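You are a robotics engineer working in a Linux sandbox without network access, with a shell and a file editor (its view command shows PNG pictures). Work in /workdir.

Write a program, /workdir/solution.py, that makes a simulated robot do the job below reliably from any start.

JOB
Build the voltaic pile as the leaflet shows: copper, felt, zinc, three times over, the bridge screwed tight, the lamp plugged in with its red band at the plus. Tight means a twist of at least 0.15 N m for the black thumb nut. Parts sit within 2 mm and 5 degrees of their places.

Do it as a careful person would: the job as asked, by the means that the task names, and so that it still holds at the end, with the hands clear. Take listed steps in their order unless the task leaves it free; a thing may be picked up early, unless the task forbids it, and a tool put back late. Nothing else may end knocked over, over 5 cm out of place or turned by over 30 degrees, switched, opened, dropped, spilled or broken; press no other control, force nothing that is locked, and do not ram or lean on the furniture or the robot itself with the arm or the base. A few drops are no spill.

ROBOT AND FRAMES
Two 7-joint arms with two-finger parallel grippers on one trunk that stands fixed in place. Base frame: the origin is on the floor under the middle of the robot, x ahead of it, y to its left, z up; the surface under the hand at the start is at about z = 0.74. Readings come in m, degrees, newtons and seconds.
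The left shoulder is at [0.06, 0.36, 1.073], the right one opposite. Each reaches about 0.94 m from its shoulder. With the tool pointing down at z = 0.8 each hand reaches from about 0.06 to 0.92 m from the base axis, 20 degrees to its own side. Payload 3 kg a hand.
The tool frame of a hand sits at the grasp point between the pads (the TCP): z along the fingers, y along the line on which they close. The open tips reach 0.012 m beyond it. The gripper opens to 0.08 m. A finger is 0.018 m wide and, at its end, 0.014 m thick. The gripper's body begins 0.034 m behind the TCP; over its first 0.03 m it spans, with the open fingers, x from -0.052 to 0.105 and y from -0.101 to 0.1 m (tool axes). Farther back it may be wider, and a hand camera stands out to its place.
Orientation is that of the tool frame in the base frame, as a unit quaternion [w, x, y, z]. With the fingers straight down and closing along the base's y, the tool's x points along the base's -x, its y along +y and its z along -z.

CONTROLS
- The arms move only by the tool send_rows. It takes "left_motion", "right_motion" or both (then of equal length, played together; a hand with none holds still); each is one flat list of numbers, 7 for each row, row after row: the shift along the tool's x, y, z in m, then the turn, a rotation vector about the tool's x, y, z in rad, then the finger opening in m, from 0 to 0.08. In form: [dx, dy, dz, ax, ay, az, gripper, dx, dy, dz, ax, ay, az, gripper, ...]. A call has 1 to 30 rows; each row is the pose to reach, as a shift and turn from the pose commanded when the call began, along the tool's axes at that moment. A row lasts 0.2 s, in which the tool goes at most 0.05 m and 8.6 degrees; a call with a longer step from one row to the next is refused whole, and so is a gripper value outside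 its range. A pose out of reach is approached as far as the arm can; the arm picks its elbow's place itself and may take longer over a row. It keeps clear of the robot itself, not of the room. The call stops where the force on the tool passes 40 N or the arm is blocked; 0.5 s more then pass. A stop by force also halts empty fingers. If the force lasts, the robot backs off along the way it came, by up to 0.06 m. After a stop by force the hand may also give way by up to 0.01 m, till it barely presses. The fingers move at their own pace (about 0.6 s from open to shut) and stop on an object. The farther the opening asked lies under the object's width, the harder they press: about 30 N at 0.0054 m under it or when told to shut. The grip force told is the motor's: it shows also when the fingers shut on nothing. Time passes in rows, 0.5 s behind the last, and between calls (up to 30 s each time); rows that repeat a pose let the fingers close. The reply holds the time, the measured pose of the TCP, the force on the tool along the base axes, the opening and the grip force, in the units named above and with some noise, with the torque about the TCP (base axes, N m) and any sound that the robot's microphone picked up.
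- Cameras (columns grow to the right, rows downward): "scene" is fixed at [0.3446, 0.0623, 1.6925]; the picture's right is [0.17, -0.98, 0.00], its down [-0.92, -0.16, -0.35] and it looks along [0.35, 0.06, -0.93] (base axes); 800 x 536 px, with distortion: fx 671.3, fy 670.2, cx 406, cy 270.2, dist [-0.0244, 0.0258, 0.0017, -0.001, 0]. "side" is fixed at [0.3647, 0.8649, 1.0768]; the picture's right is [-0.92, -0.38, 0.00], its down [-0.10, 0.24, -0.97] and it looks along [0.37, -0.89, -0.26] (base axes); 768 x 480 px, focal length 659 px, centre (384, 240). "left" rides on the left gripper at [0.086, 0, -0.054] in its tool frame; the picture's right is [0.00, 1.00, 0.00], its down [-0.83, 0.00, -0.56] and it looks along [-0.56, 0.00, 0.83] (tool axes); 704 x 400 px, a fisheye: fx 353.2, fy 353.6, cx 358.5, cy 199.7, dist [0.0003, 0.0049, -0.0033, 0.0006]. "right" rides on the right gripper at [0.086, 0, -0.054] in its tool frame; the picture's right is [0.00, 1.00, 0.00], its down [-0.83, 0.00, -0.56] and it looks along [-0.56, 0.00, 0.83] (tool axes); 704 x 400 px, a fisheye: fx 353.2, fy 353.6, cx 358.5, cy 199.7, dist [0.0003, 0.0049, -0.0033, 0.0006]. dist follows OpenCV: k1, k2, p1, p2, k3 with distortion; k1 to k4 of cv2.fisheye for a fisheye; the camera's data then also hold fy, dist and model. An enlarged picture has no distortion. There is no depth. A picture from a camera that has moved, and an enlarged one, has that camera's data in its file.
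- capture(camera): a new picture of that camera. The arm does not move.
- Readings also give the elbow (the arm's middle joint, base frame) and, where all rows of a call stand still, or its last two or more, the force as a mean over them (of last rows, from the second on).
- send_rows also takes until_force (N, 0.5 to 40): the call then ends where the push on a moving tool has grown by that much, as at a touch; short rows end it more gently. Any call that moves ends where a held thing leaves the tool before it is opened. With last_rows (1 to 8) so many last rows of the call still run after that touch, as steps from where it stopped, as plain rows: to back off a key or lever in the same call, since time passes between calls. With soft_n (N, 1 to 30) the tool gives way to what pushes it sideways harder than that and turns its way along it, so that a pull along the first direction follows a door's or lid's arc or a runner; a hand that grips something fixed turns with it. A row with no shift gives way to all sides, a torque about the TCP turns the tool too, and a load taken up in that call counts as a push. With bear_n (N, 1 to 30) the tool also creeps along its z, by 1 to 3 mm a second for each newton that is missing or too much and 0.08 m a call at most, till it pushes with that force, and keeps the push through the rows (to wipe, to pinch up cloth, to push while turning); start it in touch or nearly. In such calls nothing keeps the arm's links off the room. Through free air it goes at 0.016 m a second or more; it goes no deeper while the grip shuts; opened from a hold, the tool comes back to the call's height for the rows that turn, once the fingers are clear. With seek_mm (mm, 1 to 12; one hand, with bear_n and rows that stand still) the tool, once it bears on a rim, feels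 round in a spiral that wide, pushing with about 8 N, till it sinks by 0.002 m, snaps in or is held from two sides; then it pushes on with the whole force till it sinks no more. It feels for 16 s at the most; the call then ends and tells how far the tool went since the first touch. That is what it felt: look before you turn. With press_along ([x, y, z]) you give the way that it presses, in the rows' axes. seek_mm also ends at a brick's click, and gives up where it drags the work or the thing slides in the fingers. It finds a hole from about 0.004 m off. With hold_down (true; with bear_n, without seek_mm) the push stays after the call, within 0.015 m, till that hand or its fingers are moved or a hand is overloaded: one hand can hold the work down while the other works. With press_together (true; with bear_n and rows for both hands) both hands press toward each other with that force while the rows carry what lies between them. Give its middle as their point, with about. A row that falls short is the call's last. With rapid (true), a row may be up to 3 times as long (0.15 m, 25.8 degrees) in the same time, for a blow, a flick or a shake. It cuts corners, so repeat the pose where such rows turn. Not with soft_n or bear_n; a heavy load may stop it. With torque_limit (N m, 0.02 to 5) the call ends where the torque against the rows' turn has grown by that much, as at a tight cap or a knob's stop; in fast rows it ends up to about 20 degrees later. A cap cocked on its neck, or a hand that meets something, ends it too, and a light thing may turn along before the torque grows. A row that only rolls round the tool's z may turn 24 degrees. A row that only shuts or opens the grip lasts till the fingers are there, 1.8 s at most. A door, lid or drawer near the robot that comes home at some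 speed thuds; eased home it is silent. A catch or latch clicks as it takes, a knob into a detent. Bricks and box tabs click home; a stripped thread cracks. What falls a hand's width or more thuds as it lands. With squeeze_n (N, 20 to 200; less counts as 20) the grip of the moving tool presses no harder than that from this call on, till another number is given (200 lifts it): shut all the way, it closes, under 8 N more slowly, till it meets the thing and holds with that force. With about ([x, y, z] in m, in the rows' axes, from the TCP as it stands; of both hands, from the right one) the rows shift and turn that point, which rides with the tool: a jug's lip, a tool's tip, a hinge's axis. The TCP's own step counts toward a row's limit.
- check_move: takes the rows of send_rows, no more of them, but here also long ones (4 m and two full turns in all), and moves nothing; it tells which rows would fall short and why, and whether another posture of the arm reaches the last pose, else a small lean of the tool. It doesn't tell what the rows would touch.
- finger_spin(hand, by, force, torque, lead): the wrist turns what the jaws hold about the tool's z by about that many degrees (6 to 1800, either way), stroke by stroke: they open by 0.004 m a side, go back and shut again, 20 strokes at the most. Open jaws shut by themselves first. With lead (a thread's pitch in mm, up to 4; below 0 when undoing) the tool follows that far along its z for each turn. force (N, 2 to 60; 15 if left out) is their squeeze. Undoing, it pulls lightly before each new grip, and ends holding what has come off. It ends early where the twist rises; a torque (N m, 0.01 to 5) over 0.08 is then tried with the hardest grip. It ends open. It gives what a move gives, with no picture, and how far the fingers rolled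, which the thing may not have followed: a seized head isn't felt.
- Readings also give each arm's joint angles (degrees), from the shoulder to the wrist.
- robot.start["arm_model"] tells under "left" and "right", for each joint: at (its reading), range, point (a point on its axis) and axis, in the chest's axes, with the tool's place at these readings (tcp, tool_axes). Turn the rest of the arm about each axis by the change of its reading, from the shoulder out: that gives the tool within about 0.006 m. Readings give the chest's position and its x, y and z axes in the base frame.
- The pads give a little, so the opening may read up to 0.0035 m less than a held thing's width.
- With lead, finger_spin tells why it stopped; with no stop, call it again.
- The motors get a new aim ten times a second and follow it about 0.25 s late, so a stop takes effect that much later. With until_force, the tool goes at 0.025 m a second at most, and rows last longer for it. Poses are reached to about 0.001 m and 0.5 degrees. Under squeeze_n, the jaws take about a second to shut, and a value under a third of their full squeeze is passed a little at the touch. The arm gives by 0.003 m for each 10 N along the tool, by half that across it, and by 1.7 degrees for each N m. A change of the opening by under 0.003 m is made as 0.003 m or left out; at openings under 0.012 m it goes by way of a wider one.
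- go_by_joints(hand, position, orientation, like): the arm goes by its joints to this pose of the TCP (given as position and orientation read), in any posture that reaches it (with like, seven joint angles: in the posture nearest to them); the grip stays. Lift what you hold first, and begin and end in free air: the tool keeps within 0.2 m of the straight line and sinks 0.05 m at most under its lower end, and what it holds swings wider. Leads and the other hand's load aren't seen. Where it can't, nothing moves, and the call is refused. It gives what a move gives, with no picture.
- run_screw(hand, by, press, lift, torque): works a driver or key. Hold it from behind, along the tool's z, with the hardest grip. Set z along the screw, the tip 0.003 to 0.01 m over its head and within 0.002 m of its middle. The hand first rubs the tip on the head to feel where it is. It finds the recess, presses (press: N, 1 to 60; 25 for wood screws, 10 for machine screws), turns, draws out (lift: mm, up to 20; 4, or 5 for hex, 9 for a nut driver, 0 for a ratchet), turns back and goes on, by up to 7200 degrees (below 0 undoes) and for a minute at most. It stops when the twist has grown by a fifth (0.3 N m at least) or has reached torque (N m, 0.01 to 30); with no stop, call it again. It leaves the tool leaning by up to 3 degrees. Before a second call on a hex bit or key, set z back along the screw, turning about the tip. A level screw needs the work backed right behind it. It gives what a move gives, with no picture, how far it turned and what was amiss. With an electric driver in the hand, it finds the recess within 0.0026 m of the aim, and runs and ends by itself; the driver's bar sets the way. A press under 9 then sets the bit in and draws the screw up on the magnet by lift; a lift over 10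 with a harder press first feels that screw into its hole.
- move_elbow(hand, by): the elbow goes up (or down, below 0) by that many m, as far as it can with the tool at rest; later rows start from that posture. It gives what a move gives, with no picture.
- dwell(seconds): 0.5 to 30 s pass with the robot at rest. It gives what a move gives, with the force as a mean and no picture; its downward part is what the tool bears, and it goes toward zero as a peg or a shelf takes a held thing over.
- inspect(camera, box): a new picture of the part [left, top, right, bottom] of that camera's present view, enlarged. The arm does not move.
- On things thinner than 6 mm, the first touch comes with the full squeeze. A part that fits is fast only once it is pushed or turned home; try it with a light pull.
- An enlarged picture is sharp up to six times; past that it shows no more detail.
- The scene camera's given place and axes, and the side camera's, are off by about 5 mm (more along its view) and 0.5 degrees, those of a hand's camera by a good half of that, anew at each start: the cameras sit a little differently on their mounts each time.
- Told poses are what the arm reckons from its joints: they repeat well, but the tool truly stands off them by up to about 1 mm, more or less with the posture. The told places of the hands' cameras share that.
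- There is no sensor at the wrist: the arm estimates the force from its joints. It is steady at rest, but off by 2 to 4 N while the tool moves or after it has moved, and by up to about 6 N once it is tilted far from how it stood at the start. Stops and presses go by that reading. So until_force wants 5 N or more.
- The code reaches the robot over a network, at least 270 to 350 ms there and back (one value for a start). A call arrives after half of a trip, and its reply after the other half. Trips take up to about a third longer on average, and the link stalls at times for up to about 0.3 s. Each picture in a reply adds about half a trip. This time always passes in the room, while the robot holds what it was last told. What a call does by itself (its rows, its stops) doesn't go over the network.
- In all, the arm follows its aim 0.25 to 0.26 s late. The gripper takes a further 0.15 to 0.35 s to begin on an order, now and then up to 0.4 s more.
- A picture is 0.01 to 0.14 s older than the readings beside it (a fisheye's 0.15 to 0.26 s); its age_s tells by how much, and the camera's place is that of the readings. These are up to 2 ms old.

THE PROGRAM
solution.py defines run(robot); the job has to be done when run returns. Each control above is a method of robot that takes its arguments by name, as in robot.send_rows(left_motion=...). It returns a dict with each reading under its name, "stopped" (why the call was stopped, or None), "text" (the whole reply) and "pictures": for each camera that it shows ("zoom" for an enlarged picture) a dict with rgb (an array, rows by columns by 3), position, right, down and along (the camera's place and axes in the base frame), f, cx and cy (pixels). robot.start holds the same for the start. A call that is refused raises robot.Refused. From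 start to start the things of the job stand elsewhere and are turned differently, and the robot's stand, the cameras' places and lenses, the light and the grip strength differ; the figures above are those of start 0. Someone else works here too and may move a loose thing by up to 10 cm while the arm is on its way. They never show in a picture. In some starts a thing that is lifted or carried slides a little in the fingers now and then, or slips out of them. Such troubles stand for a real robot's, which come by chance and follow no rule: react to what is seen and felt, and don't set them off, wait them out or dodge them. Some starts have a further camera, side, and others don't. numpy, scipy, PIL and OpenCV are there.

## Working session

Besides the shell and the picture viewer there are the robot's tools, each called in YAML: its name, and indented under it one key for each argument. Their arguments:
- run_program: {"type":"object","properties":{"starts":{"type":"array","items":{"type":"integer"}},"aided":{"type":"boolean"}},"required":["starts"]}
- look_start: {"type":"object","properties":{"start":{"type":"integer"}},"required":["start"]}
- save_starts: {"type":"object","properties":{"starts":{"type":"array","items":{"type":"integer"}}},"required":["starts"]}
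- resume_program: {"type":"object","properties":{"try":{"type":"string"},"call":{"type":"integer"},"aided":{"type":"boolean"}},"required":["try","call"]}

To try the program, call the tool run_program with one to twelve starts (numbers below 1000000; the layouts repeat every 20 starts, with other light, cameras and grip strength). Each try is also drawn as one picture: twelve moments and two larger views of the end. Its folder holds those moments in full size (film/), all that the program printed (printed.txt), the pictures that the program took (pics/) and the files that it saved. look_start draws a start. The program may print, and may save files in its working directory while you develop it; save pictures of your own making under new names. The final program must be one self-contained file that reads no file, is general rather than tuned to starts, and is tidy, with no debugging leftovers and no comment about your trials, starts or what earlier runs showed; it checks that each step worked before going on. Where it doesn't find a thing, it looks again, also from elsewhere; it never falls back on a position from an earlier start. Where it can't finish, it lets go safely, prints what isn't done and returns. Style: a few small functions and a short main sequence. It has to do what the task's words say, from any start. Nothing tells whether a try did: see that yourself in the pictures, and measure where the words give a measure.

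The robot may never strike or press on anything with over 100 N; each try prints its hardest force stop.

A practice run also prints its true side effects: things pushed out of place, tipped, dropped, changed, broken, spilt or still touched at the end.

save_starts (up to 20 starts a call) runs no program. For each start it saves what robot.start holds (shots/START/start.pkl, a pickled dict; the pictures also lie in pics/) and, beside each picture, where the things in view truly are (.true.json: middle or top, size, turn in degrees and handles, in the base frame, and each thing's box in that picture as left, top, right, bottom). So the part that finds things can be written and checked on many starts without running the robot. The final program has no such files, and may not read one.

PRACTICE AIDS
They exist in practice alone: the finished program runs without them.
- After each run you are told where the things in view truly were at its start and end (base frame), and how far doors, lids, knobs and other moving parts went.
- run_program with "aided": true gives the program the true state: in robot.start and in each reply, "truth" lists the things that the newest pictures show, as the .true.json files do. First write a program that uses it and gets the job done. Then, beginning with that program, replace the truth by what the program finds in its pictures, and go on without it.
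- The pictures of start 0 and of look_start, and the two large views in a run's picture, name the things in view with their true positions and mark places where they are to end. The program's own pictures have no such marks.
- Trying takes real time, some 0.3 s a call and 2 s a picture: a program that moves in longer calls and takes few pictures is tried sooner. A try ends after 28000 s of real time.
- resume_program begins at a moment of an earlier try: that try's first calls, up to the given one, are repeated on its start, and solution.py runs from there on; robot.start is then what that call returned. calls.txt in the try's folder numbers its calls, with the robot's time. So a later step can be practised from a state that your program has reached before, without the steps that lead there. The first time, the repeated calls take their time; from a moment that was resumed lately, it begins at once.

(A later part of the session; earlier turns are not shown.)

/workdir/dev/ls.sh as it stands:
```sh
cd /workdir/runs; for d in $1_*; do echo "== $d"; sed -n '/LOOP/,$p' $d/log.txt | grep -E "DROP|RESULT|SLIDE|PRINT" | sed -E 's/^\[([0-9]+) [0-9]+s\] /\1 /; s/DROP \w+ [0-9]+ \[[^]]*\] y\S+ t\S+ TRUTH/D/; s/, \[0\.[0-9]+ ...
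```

```bash
cd /workdir; bash dev/ls.sh 061 | grep -v "SLIDE way" | cut -c1-130 | head -140
```

```text
== 061_start1
   396 PRINT Step 12: the hand met something on its way to the nut.
   407 PRINT Step 12: the hand met something on its way to the nut.
   561 0 ok tries 4 calls 78
569 D ([0.592, -0.021, 0.755], 91.0, 97)
   637 1 ok tries 3 calls 68
644 D ([0.557, -0.008, 0.75], 83.0, 90)
   709 2 ok tries 3 calls 65
716 D ([0.583, 0.013, 0.75], 69.0, 90)
   778 3 ok tries 3 calls 62
785 D ([0.606, 0.018, 0.75], 9.0, 90)
   796 PRINT Step 13: the hand met something on its way to the plug.
   808 PRINT Step 13: the hand met something on its way to the plug.
   886 4 ok tries 6 calls 101
893 D ([0.617, -0.158, 0.768], 162.0, 144)
   928 PRINT Step 13: the hand met something on its way to the plug.
   938 PRINT Step 13: the hand met something on its way to the plug.
   994 5 ok tries 6 calls 101
1002 D ([0.644, 0.08, 0.77], 141.0, 90)
   1059 6 ok tries 3 calls 57
1066 D ([0.636, -0.022, 0.755], -82.0, 91)
   1123 7 ok tries 3 calls 57
1131 D ([0.632, -0.011, 0.75], 61.0, 90)
   1184 8 ok tries 3 calls 53
1191 D ([0.692, -0.098, 0.766], -112.0, 90)
   1249 9 ok tries 3 calls 58
4 plain
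== 061_start13
285 D ([0.66, 0.02, 0.767], -55.0, 0)
   293 PRINT Step 11: the nut is no longer where it was.
   329 1 ok tries 3 calls 44
358 D ([0.825, -0.078, 0.747], -55.0, 0)
   371 PRINT Step 11: the hand met something on its way to the nut.
   382 PRINT Step 11: the hand met something on its way to the nut.
   414 3 ok tries 4 calls 56
   517 0 ok tries 3 calls 47
524 D ([0.568, -0.09, 0.75], 146.0, 90)
   584 1 ok tries 3 calls 60
591 D ([0.607, -0.1, 0.75], 33.0, 90)
   622 2 ok tries 2 calls 31
629 D ([0.574, -0.116, 0.75], -95.0, 90)
   664 PRINT Step 13: the part slipped out of the fingers.
   671 PRINT Step 13: the plug is no longer where it was.
   727 3 ok tries 6 calls 98
736 D ([0.529, -0.314, 0.75], -4.0, 90)
   795 4 ok tries 3 calls 59
808 D ([0.643, -0.172, 0.765], -169.0, 90)
   861 5 ok tries 3 calls 53
868 D ([0.611, -0.107, 0.75], -132.0, 90)
   921 6 ok tries 3 calls 53
929 D ([0.481, -0.101, 0.75], 5.0, 90)
   970 7 ok tries 2 calls 41
979 D ([0.562, -0.206, 0.75], -42.0, 90)
   1037 8 ok tries 3 calls 58
1044 D ([0.65, -0.058, 0.76], -106.0, 144)
   1105 9 ok tries 3 calls 61
2 plain
== 061_start19
   266 PRINT harness the part slipped out of the fingers
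   284 PRINT Step 11: the part slipped out of the fingers.
   319 SLIDE0 [518.3 -3.4 762. ] y-11.6 t180.0 TRUTH ([0.518, -0.002, 0.747], 156.0, 180)
   332 SLIDE1 TRUTH ([0.503, 0.003, 0.747], 156.0, 180)
   352 PRINT Step 11: the hand met something on its way to the nut.
   382 SLIDE0 [502. -0.2 741.5] y1.8 t6.3 TRUTH ([0.503, 0.003, 0.747], 156.0, 180)
   397 SLIDE1 TRUTH ([0.516, -0.017, 0.747], 155.0, 180)
   408 PRINT Step 11: the hand met something on its way to the nut.
   425 PRINT Step 11: the hand met something on its way to the nut.
   504 1 ok tries 9 calls 238
511 D ([0.565, 0.01, 0.747], 129.0, 0)
   519 PRINT Step 11: the nut is no longer where it was.
   534 2 ok tries 2 calls 23
   686 0 ok tries 3 calls 49
693 D ([0.691, -0.054, 0.75], 177.0, 90)
   751 1 ok tries 3 calls 58
758 D ([0.698, 0.028, 0.75], 157.0, 90)
   814 2 ok tries 3 calls 56
822 D ([0.521, -0.04, 0.75], -155.0, 90)
   865 3 ok tries 2 calls 43
872 D ([0.708, -0.179, 0.764], -176.0, 90)
   923 4 ok tries 3 calls 51
930 D ([0.741, -0.323, 0.75], 33.0, 90)
   991 5 ok tries 3 calls 61
998 D ([0.695, 0.094, 0.77], -134.0, 90)
   1053 6 ok tries 3 calls 55
1060 D ([0.662, 0.035, 0.754], 104.0, 62)
   1120 7 ok tries 3 calls 60
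1128 D ([0.779, -0.143, 0.75], 11.0, 90)
   1180 8 ok tries 3 calls 52
1189 D ([0.637, -0.157, 0.759], -51.0, 91)
   1248 9 ok tries 3 calls 59
2 plain
```

```bash
cd /workdir/dev; ls; cat mk.sh; ./mk.sh; cp prog.py ../solution.py; python3 lint.py; wc -l ../solution.py; md5sum ../solution.py; awk 'length>120{print FILENAME": "FNR": "length}' ../solution.py
```

```text
ba1.pkl
ba1.py
ba2.py
ba3.py
bat.py
cal.pkl
cs.py
dbg.py
drop.py
ds.pkl
ds.py
e.py
e1.py
e10.py
e11.py
e12.py
e13.py
e14.py
e15.py
e16.py
e17.py
e18.py
e19.py
e2.py
e20.py
e21.py
e22.py
e23.py
e24.py
e3.py
e4.py
e5.py
e6.py
e7.py
e8.py
e9.py
ed1.py
ed2.py
ed3.py
ed4.py
ed5.py
ev1.py
ev10.py
ev11.py
ev12.py
ev13.py
ev2.py
ev3.py
ev4.py
ev5.py
ev6.py
ev7.py
ev8.py
ev9.py
final_0250.py
fixR.pkl
lib0.py
lint.py
loop.py
ls.sh
m1.py
marg.py
mc.py
mk.sh
mkres.py
old
p1_geometry.py
p2_models.py
p3_vision.py
p4_arm.py
p5_bench.py
p6_job.py
plan.py
prog.py
prog_0750.py
prog_old.py
px.py
refind.py
res.py
show.py
sub.py
summ.py
t.py
t1.py
t2.py
t3.py
t4.py
t5.py
t6.py
t7.py
t8.py
t9.py
tools.py
v57.py
vis0.py
w1.py
w2.py
x1.py
x2.py
x3.py
x5.py
x6.py
x7.py
x8.py
xlib.py
#!/bin/bash
cd /workdir/dev; cat p[1-9]_*.py > prog.py
if [ -n "$1" ]; then cat prog.py "$@" > ../solution.py; fi
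cd ..; python3 -B -c "import solution" && python3 -m pyflakes solution.py 2>/dev/null | head; echo built
built
unused globals ['run']
Mishap unused methods []
Model unused methods []
View unused methods []
Arm unused methods []
Part unused methods []
Relief unused methods []
Bench unused methods []
Route unused methods []
unused locals screw_on {'step'}
unused locals plug_in {'step', 'bench'}
unused attrs set()
longest [(22, 'plug_model'), (24, 'grips'), (24, 'seek_edges'), (27, 'calibrate'), (28, 'pick_up')]
1451 ../solution.py
4de377c3e809ba905d704346741011a9  ../solution.py
../solution.py: 1095: 121
```

```bash
cd /workdir/dev; sed -n 1,480p ../solution.py
```

```text
"""Builds the voltaic pile: nine discs, the bridge, two thumb nuts and the lamp plug.

Everything is found with the hand cameras, by fitting small models of the parts to the pictures.
Poses are 4 x 4 matrices in metres; the models are written in millimetres.
"""
from collections import Counter
from contextlib import suppress
from dataclasses import dataclass, field, replace
from itertools import product

import cv2
import numpy as np
from scipy.ndimage import maximum_filter
from scipy.optimize import least_squares
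from scipy.spatial.transform import Rotation

MM = 0.001
TABLE = 0.74
TWIST = 0.25       # N m for the nuts, well over the 0.15 asked for
X, Y, Z = np.eye(3)
inv = np.linalg.inv


class Mishap(Exception):
    """A step didn't go as planned."""


# ---------------------------------------------------------------- poses

def pose(position=(0, 0, 0), rotation=np.eye(3)):
    T = np.eye(4)
    T[:3, :3], T[:3, 3] = rotation, position
    return T


def shift(x=0, y=0, z=0):
    """A shift in millimetres."""
    return pose(np.array([x, y, z]) * MM)


def turn(axis, degrees):
    return pose(rotation=Rotation.from_euler(axis, degrees, degrees=True).as_matrix())


def nudge(T, steps, axes=np.eye(3)):
    """T shifted (mm) and turned (degrees) about its own origin; steps holds six numbers or rows of six."""
    steps = np.asarray(steps, float)
    out = np.tile(T, steps.shape[:-1] + (1, 1))
    out[..., :3, 3] += steps[..., :3] @ axes.T * MM
    out[..., :3, :3] = Rotation.from_rotvec(steps[..., 3:] @ axes.T, degrees=True).as_matrix() @ T[:3, :3]
    return out


def difference(A, B):
    """The nudge that takes pose A to pose B."""
    return np.r_[(B[:3, 3] - A[:3, 3]) / MM, Rotation.from_matrix(B[:3, :3] @ A[:3, :3].T).as_rotvec(degrees=True)]


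def carry(T, points):
    """Points moved by a pose, or by each of a stack of poses."""
    return points @ np.swapaxes(T[..., :3, :3], -1, -2) + T[..., None, :3, 3]


def unit(v):
    return v / (np.linalg.norm(v, axis=-1, keepdims=True) + 1e-12)


def angle(a, b):
    return np.degrees(np.arccos(np.clip(np.sum(a * b, -1), -1, 1)))


def gap(A, B):
    """How far two poses differ, in mm and in degrees."""
    return np.linalg.norm(difference(A, B).reshape(2, 3), axis=1)


def apart(A, B):
    """The level distance between two poses, in mm."""
    return np.hypot(*(A[:2, 3] - B[:2, 3])) / MM


def heading(T):
    """The turn about the vertical, told by the pose's y axis."""
    return np.degrees(np.arctan2(-T[..., 0, 1], T[..., 1, 1]))


def levelled(T, within=180, axis=None):
    """T with that axis, or else its steepest, set upright, if that takes less than so many degrees."""
    axis = T[:3, axis or np.argmax(abs(T[2, :3]))]
    axis = axis * (1 if axis[2] > -0.1 else -1)
    return nudge(T, [0, 0, 0, *unit(np.cross(axis, Z)) * angle(axis, Z)]) if angle(axis, Z) < within else T


# ---------------------------------------------------------------- models of the things
# An edge row: point, tangent, a normal that must face the camera, one that must face away,
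# the colour by which the inside differs (zero: any), and an outward offset for rounded edges.
# A paint row: point, normal, area and colour class.

ANY, LIGHTER, REDDER = np.zeros(3), np.ones(3) / 1.7, np.array([0.8, -0.4, -0.4])
GREY, DARK, BLACK, PALE, BLUE, COPPER, BRASS, RED = range(8)
FACES = (X, -X, Y, -Y, Z, -Z)

POST_X, STUD_X, SOCKET_X = -62, 12, 78   # along the stand, whose origin is the middle of its top
PLATE_TOP, POST_TOP = 4.5, 59
ON_POST = 9.5                            # so far down the post a disc is safe to let go
STAND_TOP, BOARD_TOP, PEG_TOP, HOLDER_TOP = 20, 8, 16.5, 25.5   # over the table
PIN, PITCH, THREAD = 14, 1.25, 8.5       # the plug's pins' length; the nuts' pitch and way down


def line(a, b, colour=ANY, radius=0, front=ANY, back=ANY, step=1.5):
    a, b = np.array(a, float), np.array(b, float)
    n = max(2, int(np.linalg.norm(b - a) / step))
    points = a + (b - a) * (np.arange(n)[:, None] + 0.5) / n
    return np.hstack([points * MM, np.tile([*unit(b - a), *front, *back, *colour, radius * MM], (n, 1))])


def rod(a, b, radius, colour=ANY, step=1.5, front=ANY, back=ANY):
    return np.vstack([line(*ends, colour, radius, front, back, step) for ends in ((a, b), (b, a))])


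def ring(centre, radius, colour=ANY, n=32, side=None, round_by=0, face=ANY):
    """A level circle; side may limit it to its "near" or "far" half. If it bounds a face, the whole circle
    shows while that face is well in view, or the near half while it isn't."""
    a = np.arange(n) * 2 * np.pi / n
    out = np.column_stack([np.cos(a), np.sin(a), 0 * a])
    slant = 0.4 * out * face.any()
    front, back = {"near": (out, face - slant), "far": (0 * out, out), None: (slant + face, slant - face)}[side]
    tangent = np.cross(face if face.any() else Z, out)
    return np.hstack([(centre + radius * out) * MM, tangent, front, back, np.tile([*colour, round_by * MM], (n, 1))])


def rectangle(x, y, z, colour=ANY, step=2, far_side=False):
    corners = np.array([(-x, -y, z), (x, -y, z), (x, y, z), (-x, y, z), (-x, -y, z)])
    return np.vstack([line(a, b, colour, back=np.cross(unit(b - a), Z) * far_side, step=step)
                      for a, b in zip(corners, corners[1:])])


def outline(middle, half, corner):
    """The edges of a box with rounded corners, each one visible where it is part of the outline."""
    edges = []
    for front, back in product(FACES, FACES):
        if np.cross(front, back).any():
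            centre = middle + (front + back) * np.subtract(half, corner)
            reach = np.cross(front, back) * np.subtract(half, 1.5)
            edges.append(line(centre - reach, centre + reach, ANY, corner, front, back))
    return np.vstack(edges)


def wire(corners, colour):
    points = np.array([(x, y, 0.6) for x, y in corners])
    return np.vstack([rod(a + 3 * unit(b - a), b - 3 * unit(b - a), 0.7, colour, 2.5)
                      for a, b in zip(points, points[1:])])


def patch(centre, u, v, colour, step=4.0, weight=1):
    """A painted rectangle with the half sides u and v; it faces along u x v."""
    nu, nv = (max(1, round(2 * np.linalg.norm(side) / step)) for side in (u, v))
    normal = np.cross(u, v)
    return np.array([[*(centre + ((2 * i + 1) / nu - 1) * u + ((2 * j + 1) / nv - 1) * v) * MM, *unit(normal),
                      weight * 4 * np.linalg.norm(normal) / (nu * nv), colour]
                     for i in range(nu) for j in range(nv)])


def round_patch(centre, inner, outer, colour, weight=1, up=1):
    rows = patch(np.array(centre, float), outer * X, up * outer * Y, colour, outer / 5, weight)
    radius = np.linalg.norm(rows[:, :3] / MM - centre, axis=1)
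    return rows[(radius > inner) & (radius < outer)]


def block(x, y, z=0):
    return np.array(list(product((-x, x), (-y, y), (0, z)))) * MM


def drum(radius, z=0):
    return np.array([(radius * np.cos(a), radius * np.sin(a), h) for a in np.arange(0, 6.2, 0.3) for h in (0, z)]) * MM


def area(radius):
    return np.vstack([drum(r) for r in range(0, radius + 1, 10)])


@dataclass
class Model:
    edges: np.ndarray
    paint: np.ndarray
    half: tuple                 # half the size of its body, mm
    spots: dict                 # the colour classes to look for, each with half the width of its spot
    levels: tuple               # heights over the table at which it may rest, the likeliest first
    symmetry: int = 360         # it is the same after a turn by so many degrees
    rests: tuple = (np.eye(4),)
    middle: np.ndarray = field(default_factory=lambda: np.zeros(3))
    props: tuple = ()           # poses in which it may end up after a fall, besides its rests
    support: float = HOLDER_TOP     # the height of the highest thing that it may be resting on

    def is_flat(self):
        return self.half[2] < 4

    def centre(self, T):
        return T[:3, :3] @ self.middle * MM + T[:3, 3]

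    def body(self):
        x, y, z = self.half
        return (drum(x, 2 * z) if self.symmetry == 1 else block(x, y, 2 * z)) + (self.middle - z * Z) * MM

    def level(self, T):
        """How high its body's lowest point is over the table, in mm."""
        return (carry(T, self.body())[:, 2].min() - TABLE) / MM

    def edge_on(self, T, direction):
        """Whether it is a flat thing that shows little more than its edge in that direction."""
        return self.is_flat() and angle(T[:3, 2], direction) > 78

    def turnings(self, rest, step):
        """The turns about the vertical in which it looks different when it rests that way."""
        return range(0, self.symmetry if abs(rest[2, 2]) > 0.9 else 360, step)

    def turned_like(self, T, other):
        """Of the poses that look the same as T, the one that is nearest to the other."""
        return T @ turn("z", self.symmetry * round(heading(inv(T) @ other) / self.symmetry))

    def squashed(self, width):
        """A soft thing as it looks between jaws that are so far apart."""
        edges = self.edges.copy()
        edges[:, 1] *= width / (2 * self.half[1])
        return replace(self, edges=edges)


def propped(half_width, *degrees):
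    """Poses of a flat thing that is raised on one edge."""
    return tuple(shift(z=half_width * abs(np.sin(np.radians(a)))) @ turn("x", a) for a in degrees)


def disc_model(colour, thickness, bulge):
    """A washer whose rim is rounded by bulge."""
    rim, foot = (thickness - 0.5) * Z, ring(0.5 * Z, 21.5, n=64, side="near", round_by=0.45)
    foot[:, 8] = -0.35     # from steeply above it merges with the rim
    edges = np.vstack([ring(rim, 21.5, n=64, side="far", round_by=bulge), foot, ring(thickness * Z, 4.53),
                       ring(thickness * Z, 21.5, n=16, side="near"), ring(rim, 22, n=16, side="near")])
    return Model(edges, round_patch(thickness * Z, 5, 22, colour), (22, 22, thickness / 2), {colour: 21},
                 (PEG_TOP, 0, BOARD_TOP, STAND_TOP), 1, middle=thickness / 2 * Z, props=propped(22, 55))


def nut_model():
    """A knurled head on a narrow collar."""
    collar = ring(0 * Z, 7.3, n=24, side="near", face=-Z)
    collar[:, 8] = -1     # from above the head hides it
    edges = [collar, ring(0 * Z, 7.3, face=-Z), rod(5 * Z, 13.4 * Z, 12.9, step=0.8)]
    paint = [patch(12 * out + 9 * Z, 4.7 * np.cross(Z, out), 4.5 * Z, DARK)
             for out in (turn("z", a)[:3, 0] for a in range(0, 360, 45))]
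    for up, head, bore in ((1, 14 * Z, 14 * Z), (-1, 4.4 * Z, 0 * Z)):
        edges += [ring(head, 12, n=48, face=up * Z), ring(head, 12.7, n=24, side="near", face=up * Z),
                  ring(bore, 4.35, -LIGHTER, 40, face=up * Z)]
        paint += [round_patch(head, 4.5, 12, GREY, up=up), round_patch(bore, 0, 3.8, BLACK, up=up)]
    rests = (np.eye(4), shift(z=14) @ turn("y", 180), shift(-9, 0, 12.5) @ turn("y", 90))
    return Model(np.vstack(edges), np.vstack(paint), (12.5, 12.5, 7), {GREY: 13, BLACK: 4},
                 (BOARD_TOP, 0, STAND_TOP), 1, rests, 7 * Z)


def bridge_model():
    """A flat strip with a hole near each end."""
    edges = np.vstack([outline(2 * Z, (50.85, 10.9, 2), 0.5), rectangle(50.6, 10.8, 3.8, step=4),
                       ring((-36.9, 0, 4), 4.7), ring((36.9, 0, 4), 4.7)])
    paint = np.vstack([patch(4 * Z, 51 * X, 11 * Y, BRASS)]
                      + [patch(11 * side * Y + 2 * Z, 2 * side * Z, 51 * X, BRASS) for side in (1, -1)])
    paint = paint[np.hypot(abs(paint[:, 0]) - 37 * MM, paint[:, 1]) > 5 * MM]
    return Model(edges, paint, (51, 11, 2), {BRASS: 25}, (PEG_TOP, 0, BOARD_TOP, STAND_TOP), 180, middle=2 * Z,
                 props=propped(11, 50, 90))


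def plug_model():
    """The origin lies between the roots of the pins, z points to the lamp and y to the red band."""
    def banded(rows):
        return (rows[:, 1] > 10.9 * MM) & (rows[:, 2] > 8.3 * MM)

    half, middle = np.array([10.45, 18, 11]), 11 * Z
    body, band = outline(middle, half, 1.15), outline(middle, half, 0.4)
    edges = [body[~banded(body)], band[banded(band)], rod(24.5 * Z, 29 * Z, 4, REDDER, 1),
             line((-9, 10.9, 22), (9, 10.9, 22), REDDER, front=Z), line((9, 18, 8.3), (-9, 18, 8.3), REDDER, front=Y)]
    for s in (1, -1):
        edges += [rod((0, y, -6), (0, y, -12), 2, ANY, 0.7, s * X - 1.3 * Z, -s * X) for y in (-9.5, 9.5)]
        edges += [line(*[(10.45 * s, 10.9, 21), (10.45 * s, 10.9, 9.5)][::s], REDDER, front=s * X, step=1),
                  line(*[(10.45 * s, 11.5, 8.3), (10.45 * s, 17, 8.3)][::s], REDDER, front=s * X, step=1)]
    paint = np.vstack([patch(middle + face * half, np.roll(face, 1) * half, np.cross(face, np.roll(face, 1)) * half,
                             PALE, 4.5) for face in FACES])
    paint[banded(paint), 6:] = paint[banded(paint), 6:] * [2, 0] + [0, RED]
    lamp = [patch(28 * Z + 3 * out, 3 * np.cross(Z, out), 4 * Z, RED, weight=2) for out in FACES[:4]]
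    lying = [shift(-11 * s, 0, 10.45) @ turn("y", 90 * s) for s in (1, -1)]
    lying += [shift(0, 11 * s, 18) @ turn("x", 90 * s) for s in (1, -1)]
    on_lamp = tuple(shift(0, 6.5 * s, 28.2) @ turn("x", 144 * s) for s in (1, -1))
    return Model(np.vstack(edges), np.vstack([paint, *lamp]), tuple(half), {RED: 6},
                 (0, BOARD_TOP, STAND_TOP, HOLDER_TOP), 360, (shift(z=HOLDER_TOP), *lying), middle, on_lamp)


def stand_model():
    """Its two wires, far rim, post, sockets, plus sign and lettering."""
    edges = [wire([(-61.1, 18.3), (-55.6, 45), (50, 45), (70.2, 15.7)], REDDER),
             wire([(21.9, -9), (40.1, -30), (60, -28), (70.4, -15.6)], LIGHTER),
             rectangle(109.65, 59.7, -2.5, -LIGHTER, 6, far_side=True),
             rod((POST_X, 0, 25), (POST_X, 0, 52), 4, step=2)]
    edges += [ring((SOCKET_X, y, 0), 3.17, LIGHTER, 16) for y in (-9.5, 9.5)]
    edges += [rod((77.65, 34.5, 0) + 3 * arm, (77.65, 34.5, 0) + 8 * arm, 2, REDDER) for arm in (X, Y, -X, -Y)]
    edges += [rod((x, -45.5, 0), (x, -51.5, 0), 0.85, LIGHTER) for x in (-36.4, -28.5, -16.7, -2.6, 4.8, 7.8, 14.4)]
    edges += [rod((a, y, 0), (b, y, 0), 0.7, LIGHTER) for a, b, y in (
        (-35, -31.5, -51.5), (-31.5, -25.5, -45), (9, 12.5, -51.5), (15.5, 19.5, -51.5), (15.5, 19.5, -45))]
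    top = patch(0 * Z, 110 * X, 60 * Y, DARK, 10)
    paint = [top[np.hypot(top[:, 0] - POST_X * MM, top[:, 1]) > 18 * MM],
             patch(np.array([78, 34.5, 0]), 2 * X, 8 * Y, RED, weight=10),
             patch(np.array([78, 34.5, 0]), 8 * X, 2 * Y, RED, weight=10),
             round_patch((POST_X, 0, PLATE_TOP), 5, 17, BRASS, 2)]
    return Model(np.vstack(edges), np.vstack(paint), (110, 60, 10), {DARK: 70}, (0,), rests=(shift(z=STAND_TOP),),
                 middle=-10 * Z)


def holder_model():
    """The wooden block that takes the plug's pins; the origin is the middle of its top."""
    edges = np.vstack([rectangle(14.9, 21.9, 0)] + [ring((0, y, 0), 3.27, -LIGHTER) for y in (-9.5, 9.5)])
    return Model(edges, None, (15, 22, 9), None, (BOARD_TOP,), 180, middle=-9 * Z)


MODELS = {"copper": disc_model(COPPER, 4, 0.28), "felt": disc_model(BLUE, 6, 0.45), "zinc": disc_model(PALE, 4, 0.28),
          "bridge": bridge_model(), "nut": nut_model(), "plug": plug_model(),
          "stand": stand_model(), "holder": holder_model()}


def solids(kind):
    """A part as sets of points that span its convex pieces."""
    return [MODELS[kind].body()] + [block(2, 11.5, -PIN), drum(4, 33)] * (kind == "plug")


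# ---------------------------------------------------------------- seeing

FLAT = np.array([3, 3, 0.1, 0.05, 0.05, 5])     # how far a guess may be off, in mm and degrees, for a thing lying flat
LEANING = np.array([4, 4, 4, 14, 14, 6])        # and for one that leans


def tones(rgb):
    """Lightness, redness and yellowness."""
    q = np.log(np.maximum(rgb, 0) + 6)
    return q.mean(-1), q[..., 0] - q[..., 1], (q[..., 0] + q[..., 1]) / 2 - q[..., 2]


def ramp(value, low, high):
    return np.clip((value - low) / (high - low), 0, 1)


def colour_classes(rgb, wood):
    """How much each pixel looks like each colour class, judged against the table's tint."""
    light, red, yellow = tones(rgb)
    red, yellow = red - wood[0], yellow - wood[1]
    wooden = (abs(red - 0.05) < 0.12) & (abs(yellow - 0.08) < 0.17)
    light = light - np.median(light[wooden] if wooden.any() else light)
    grey = ramp(yellow, -0.1, -0.2) * ramp(yellow, -0.7, -0.55) * ramp(red, 0.05, -0.05)
    glare = ramp(rgb[..., 0], 235, 250) * ramp(light, 0.1, 0.2) * ramp(yellow, -0.12, -0.02)
    sheen = ramp(red + yellow, 0.1, 0.2) * ramp(light, 0.06, 0.14)
    brass, scarlet = ramp(yellow - red, 0.25, 0.45), ramp(red - yellow, 0.1, 0.3) * ramp(red, 0.1, 0.25)
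    copper = np.maximum.reduce([ramp(red + yellow, 0.38, 0.5), sheen, glare]) * (1 - brass) * (1 - scarlet)
    return np.stack([grey, grey * ramp(light, -0.15, -0.35), ramp(light, -1.3, -1.9), grey * ramp(light, -0.7, -0.5),
                     ramp(yellow, -0.55, -0.7), copper, np.maximum(brass, 0.6 * glare), scarlet])


class View:
    """A picture of a hand camera. base and fix correct its told pose; wood is the table's tint in it."""

    def __init__(self, picture, base=np.eye(4), fix=np.eye(4), wood=None):
        axes = np.column_stack([picture["right"], picture["down"], picture["along"]])
        self.told = base @ pose(picture["position"], Rotation.from_matrix(axes).as_matrix())
        self.pose = self.told @ fix
        self.focal = np.array([picture["f"], picture.get("fy", picture["f"])])
        self.centre = np.array([picture["cx"], picture["cy"]]) - 0.25
        self.fisheye = [*picture["dist"][::-1], 1] if picture.get("model") == "fisheye" else None
        self.image = cv2.GaussianBlur(picture["rgb"].astype(np.float32), (0, 0), 0.7)
        self.size = np.array(self.image.shape[1::-1])
        self.wood = wood or tuple(np.median(tone) for tone in tones(self.image[:230, 100:-100])[1:])
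        self.colours = colour_classes(self.image, self.wood)

    def project(self, points):
        c = (points - self.pose[:3, 3]) @ self.pose[:3, :3]
        if self.fisheye is None:
            scale = 1 / np.maximum(c[..., 2], MM)
        else:
            r = np.hypot(c[..., 0], c[..., 1]) + 1e-12
            theta = np.arctan2(r, c[..., 2])
            scale = theta * np.polyval(self.fisheye, theta ** 2) / r
        return c[..., :2] * scale[..., None] * self.focal + self.centre

    def inside(self, pixels, margin=3):
        return ((pixels > margin) & (pixels < self.size - 1 - margin)).all(-1)

    def colour_at(self, colour, points):
        """How much the points look like that colour class, from 0 to 1; 0.4 out of view."""
        pixels = self.project(points)
        col, row = np.moveaxis(np.clip(pixels + 0.5, 0, self.size - 1).astype(int), -1, 0)
        return np.where(self.inside(pixels, 0), self.colours[colour, row, col], 0.4)


def paint_match(view, model, poses):
    """For each pose: the area that has the model's colours less the area that hasn't, and the share that has."""
    points = carry(poses, model.paint[:, :3])
    to_eye = view.pose[:3, 3] - points
    facing = np.sum(model.paint[:, 3:6] @ np.swapaxes(poses[..., :3, :3], -1, -2) * to_eye, -1)
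    area = model.paint[:, 6] * np.maximum(facing, 0) / np.linalg.norm(to_eye, axis=-1) ** 3
    right = np.sum(area * view.colour_at(model.paint[:, 7].astype(int), points), -1)
    return 2 * right - area.sum(-1), right / (area.sum(-1) + 1e-9)


def edge_points(view, edges, T):
    """Where the edges lie as the camera sees them, their outward directions, and which are visible."""
    R = T[:3, :3].T
    points = carry(T, edges[:, :3])
    to_eye = unit(view.pose[:3, 3] - points)
    outward = unit(np.cross(edges[:, 3:6] @ R, to_eye))
    visible = (np.sum(edges[:, 6:9] @ R * to_eye, 1) >= 0) & (np.sum(edges[:, 9:12] @ R * to_eye, 1) <= 0)
    return points + outward * edges[:, 15:], outward, visible


def seek_edges(view, edges, T, reach):
    """Looks across each edge, reach mm to both sides. Gives for the edges that it finds: their rows,
    the pixels found, the normals and the pixels per mm; and how many edges were in view."""
    points, outward, visible = edge_points(view, edges, T)
    pixels = view.project(points)
    visible &= view.inside(pixels)
    tangent = unit(view.project(points + edges[:, 3:6] @ T[:3, :3].T * MM) - pixels)
    normal = tangent[:, ::-1] * [1, -1]
    scale = np.sum(normal * (view.project(points + outward * MM) - pixels), 1)
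    normal, scale = normal * np.sign(scale)[:, None], np.abs(scale) + 1e-9
    n = int(np.clip(2 * reach * np.median(scale), 3, 120)) + 3
    across = np.arange(-n, n + 1) / 2
    strip = (pixels[:, None] + across[:, None] * normal[:, None]).astype(np.float32)
    profile = sum(cv2.remap(view.image, strip + np.float32(side * tangent[:, None]), None, cv2.INTER_CUBIC,
                            borderMode=cv2.BORDER_REPLICATE) for side in (-1.5, 0, 1.5)) / 3
    slope, colour, across = (profile[:, :-4] - profile[:, 4:]) / 2, edges[:, 12:15], across[3:-3]
    strength = np.where(colour.any(1)[:, None], np.einsum("nsc,nc->ns", slope, colour), np.linalg.norm(slope, axis=2))
    before, here, after = strength[:, :-2], strength[:, 1:-1], strength[:, 2:]
    peaks = np.where((here >= before) & (here > after) & (here > 3), here * np.exp(-(across / across[-1]) ** 2), 0)
    found = visible & peaks.any(1)
    best = peaks.argmax(1)[found]
    a, b, c = before[found, best], here[found, best], after[found, best]
    offset = across[best] + (a - c) / (a - 2 * b + c) / 4
    return edges[found], pixels[found] + offset[:, None] * normal[found], normal[found], scale[found], visible.sum()


def fit(view, model, start, spread, reaches=(3, 2, 1, 0.6), axes=np.eye(3)):
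    """Fits the model's edges to the picture. spread tells how far start may be off (mm and degrees, along axes).
    Gives the pose and the share of the edges in view that fit."""
    x, prior = np.zeros(6), 1 / np.square(spread)
    for reach in reaches:
        rows, pixels, normal, scale, in_view = seek_edges(view, model.edges, nudge(start, x, axes), reach)
        if len(rows) < 12:
            return start, 0.0

        def misses(step):
            seen = view.project(edge_points(view, rows, nudge(start, step, axes))[0])
            return np.sum((seen - pixels) * normal, 1) / scale

        noise = 0.1 + 0.3 / scale
        miss = misses(x)
        J = np.column_stack([(misses(x + 0.01 * e) - miss) / 0.01 for e in np.eye(6)])
        for _ in range(5):
            weight = 40 / len(rows) / noise ** 2 / (1 + (miss / np.maximum(noise, reach / 4)) ** 2)
            step = -np.linalg.solve(J.T * weight @ J + np.diag(prior), J.T @ (weight * miss) + prior * x)
            x, miss = x + step, miss + J @ step
    return nudge(start, x, axes), np.sum(abs(miss) < 0.2 + 0.4 / scale) / max(in_view, len(model.edges) / 8)


def best_first(fits):
    return sorted(fits, key=lambda found: -found[1])


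def best_fit(view, model, start, spread, axes=np.eye(3), enough=0.7):
    """Like fit, but begins anew from poses round about for as long as the result is poor."""
    random, best = np.random.default_rng(0), (start, 0.0)
    for tries in range(16):
        begin = nudge(start, random.normal(size=6) * spread * min(tries, 1), axes)
        best = best_first([best, fit(view, model, begin, spread, (4, 2.5, 1.5, 1, 0.6), axes)])[0]
        if best[1] > enough:
            break
    return best


def seeds(view, model, colour, around, radius):
```

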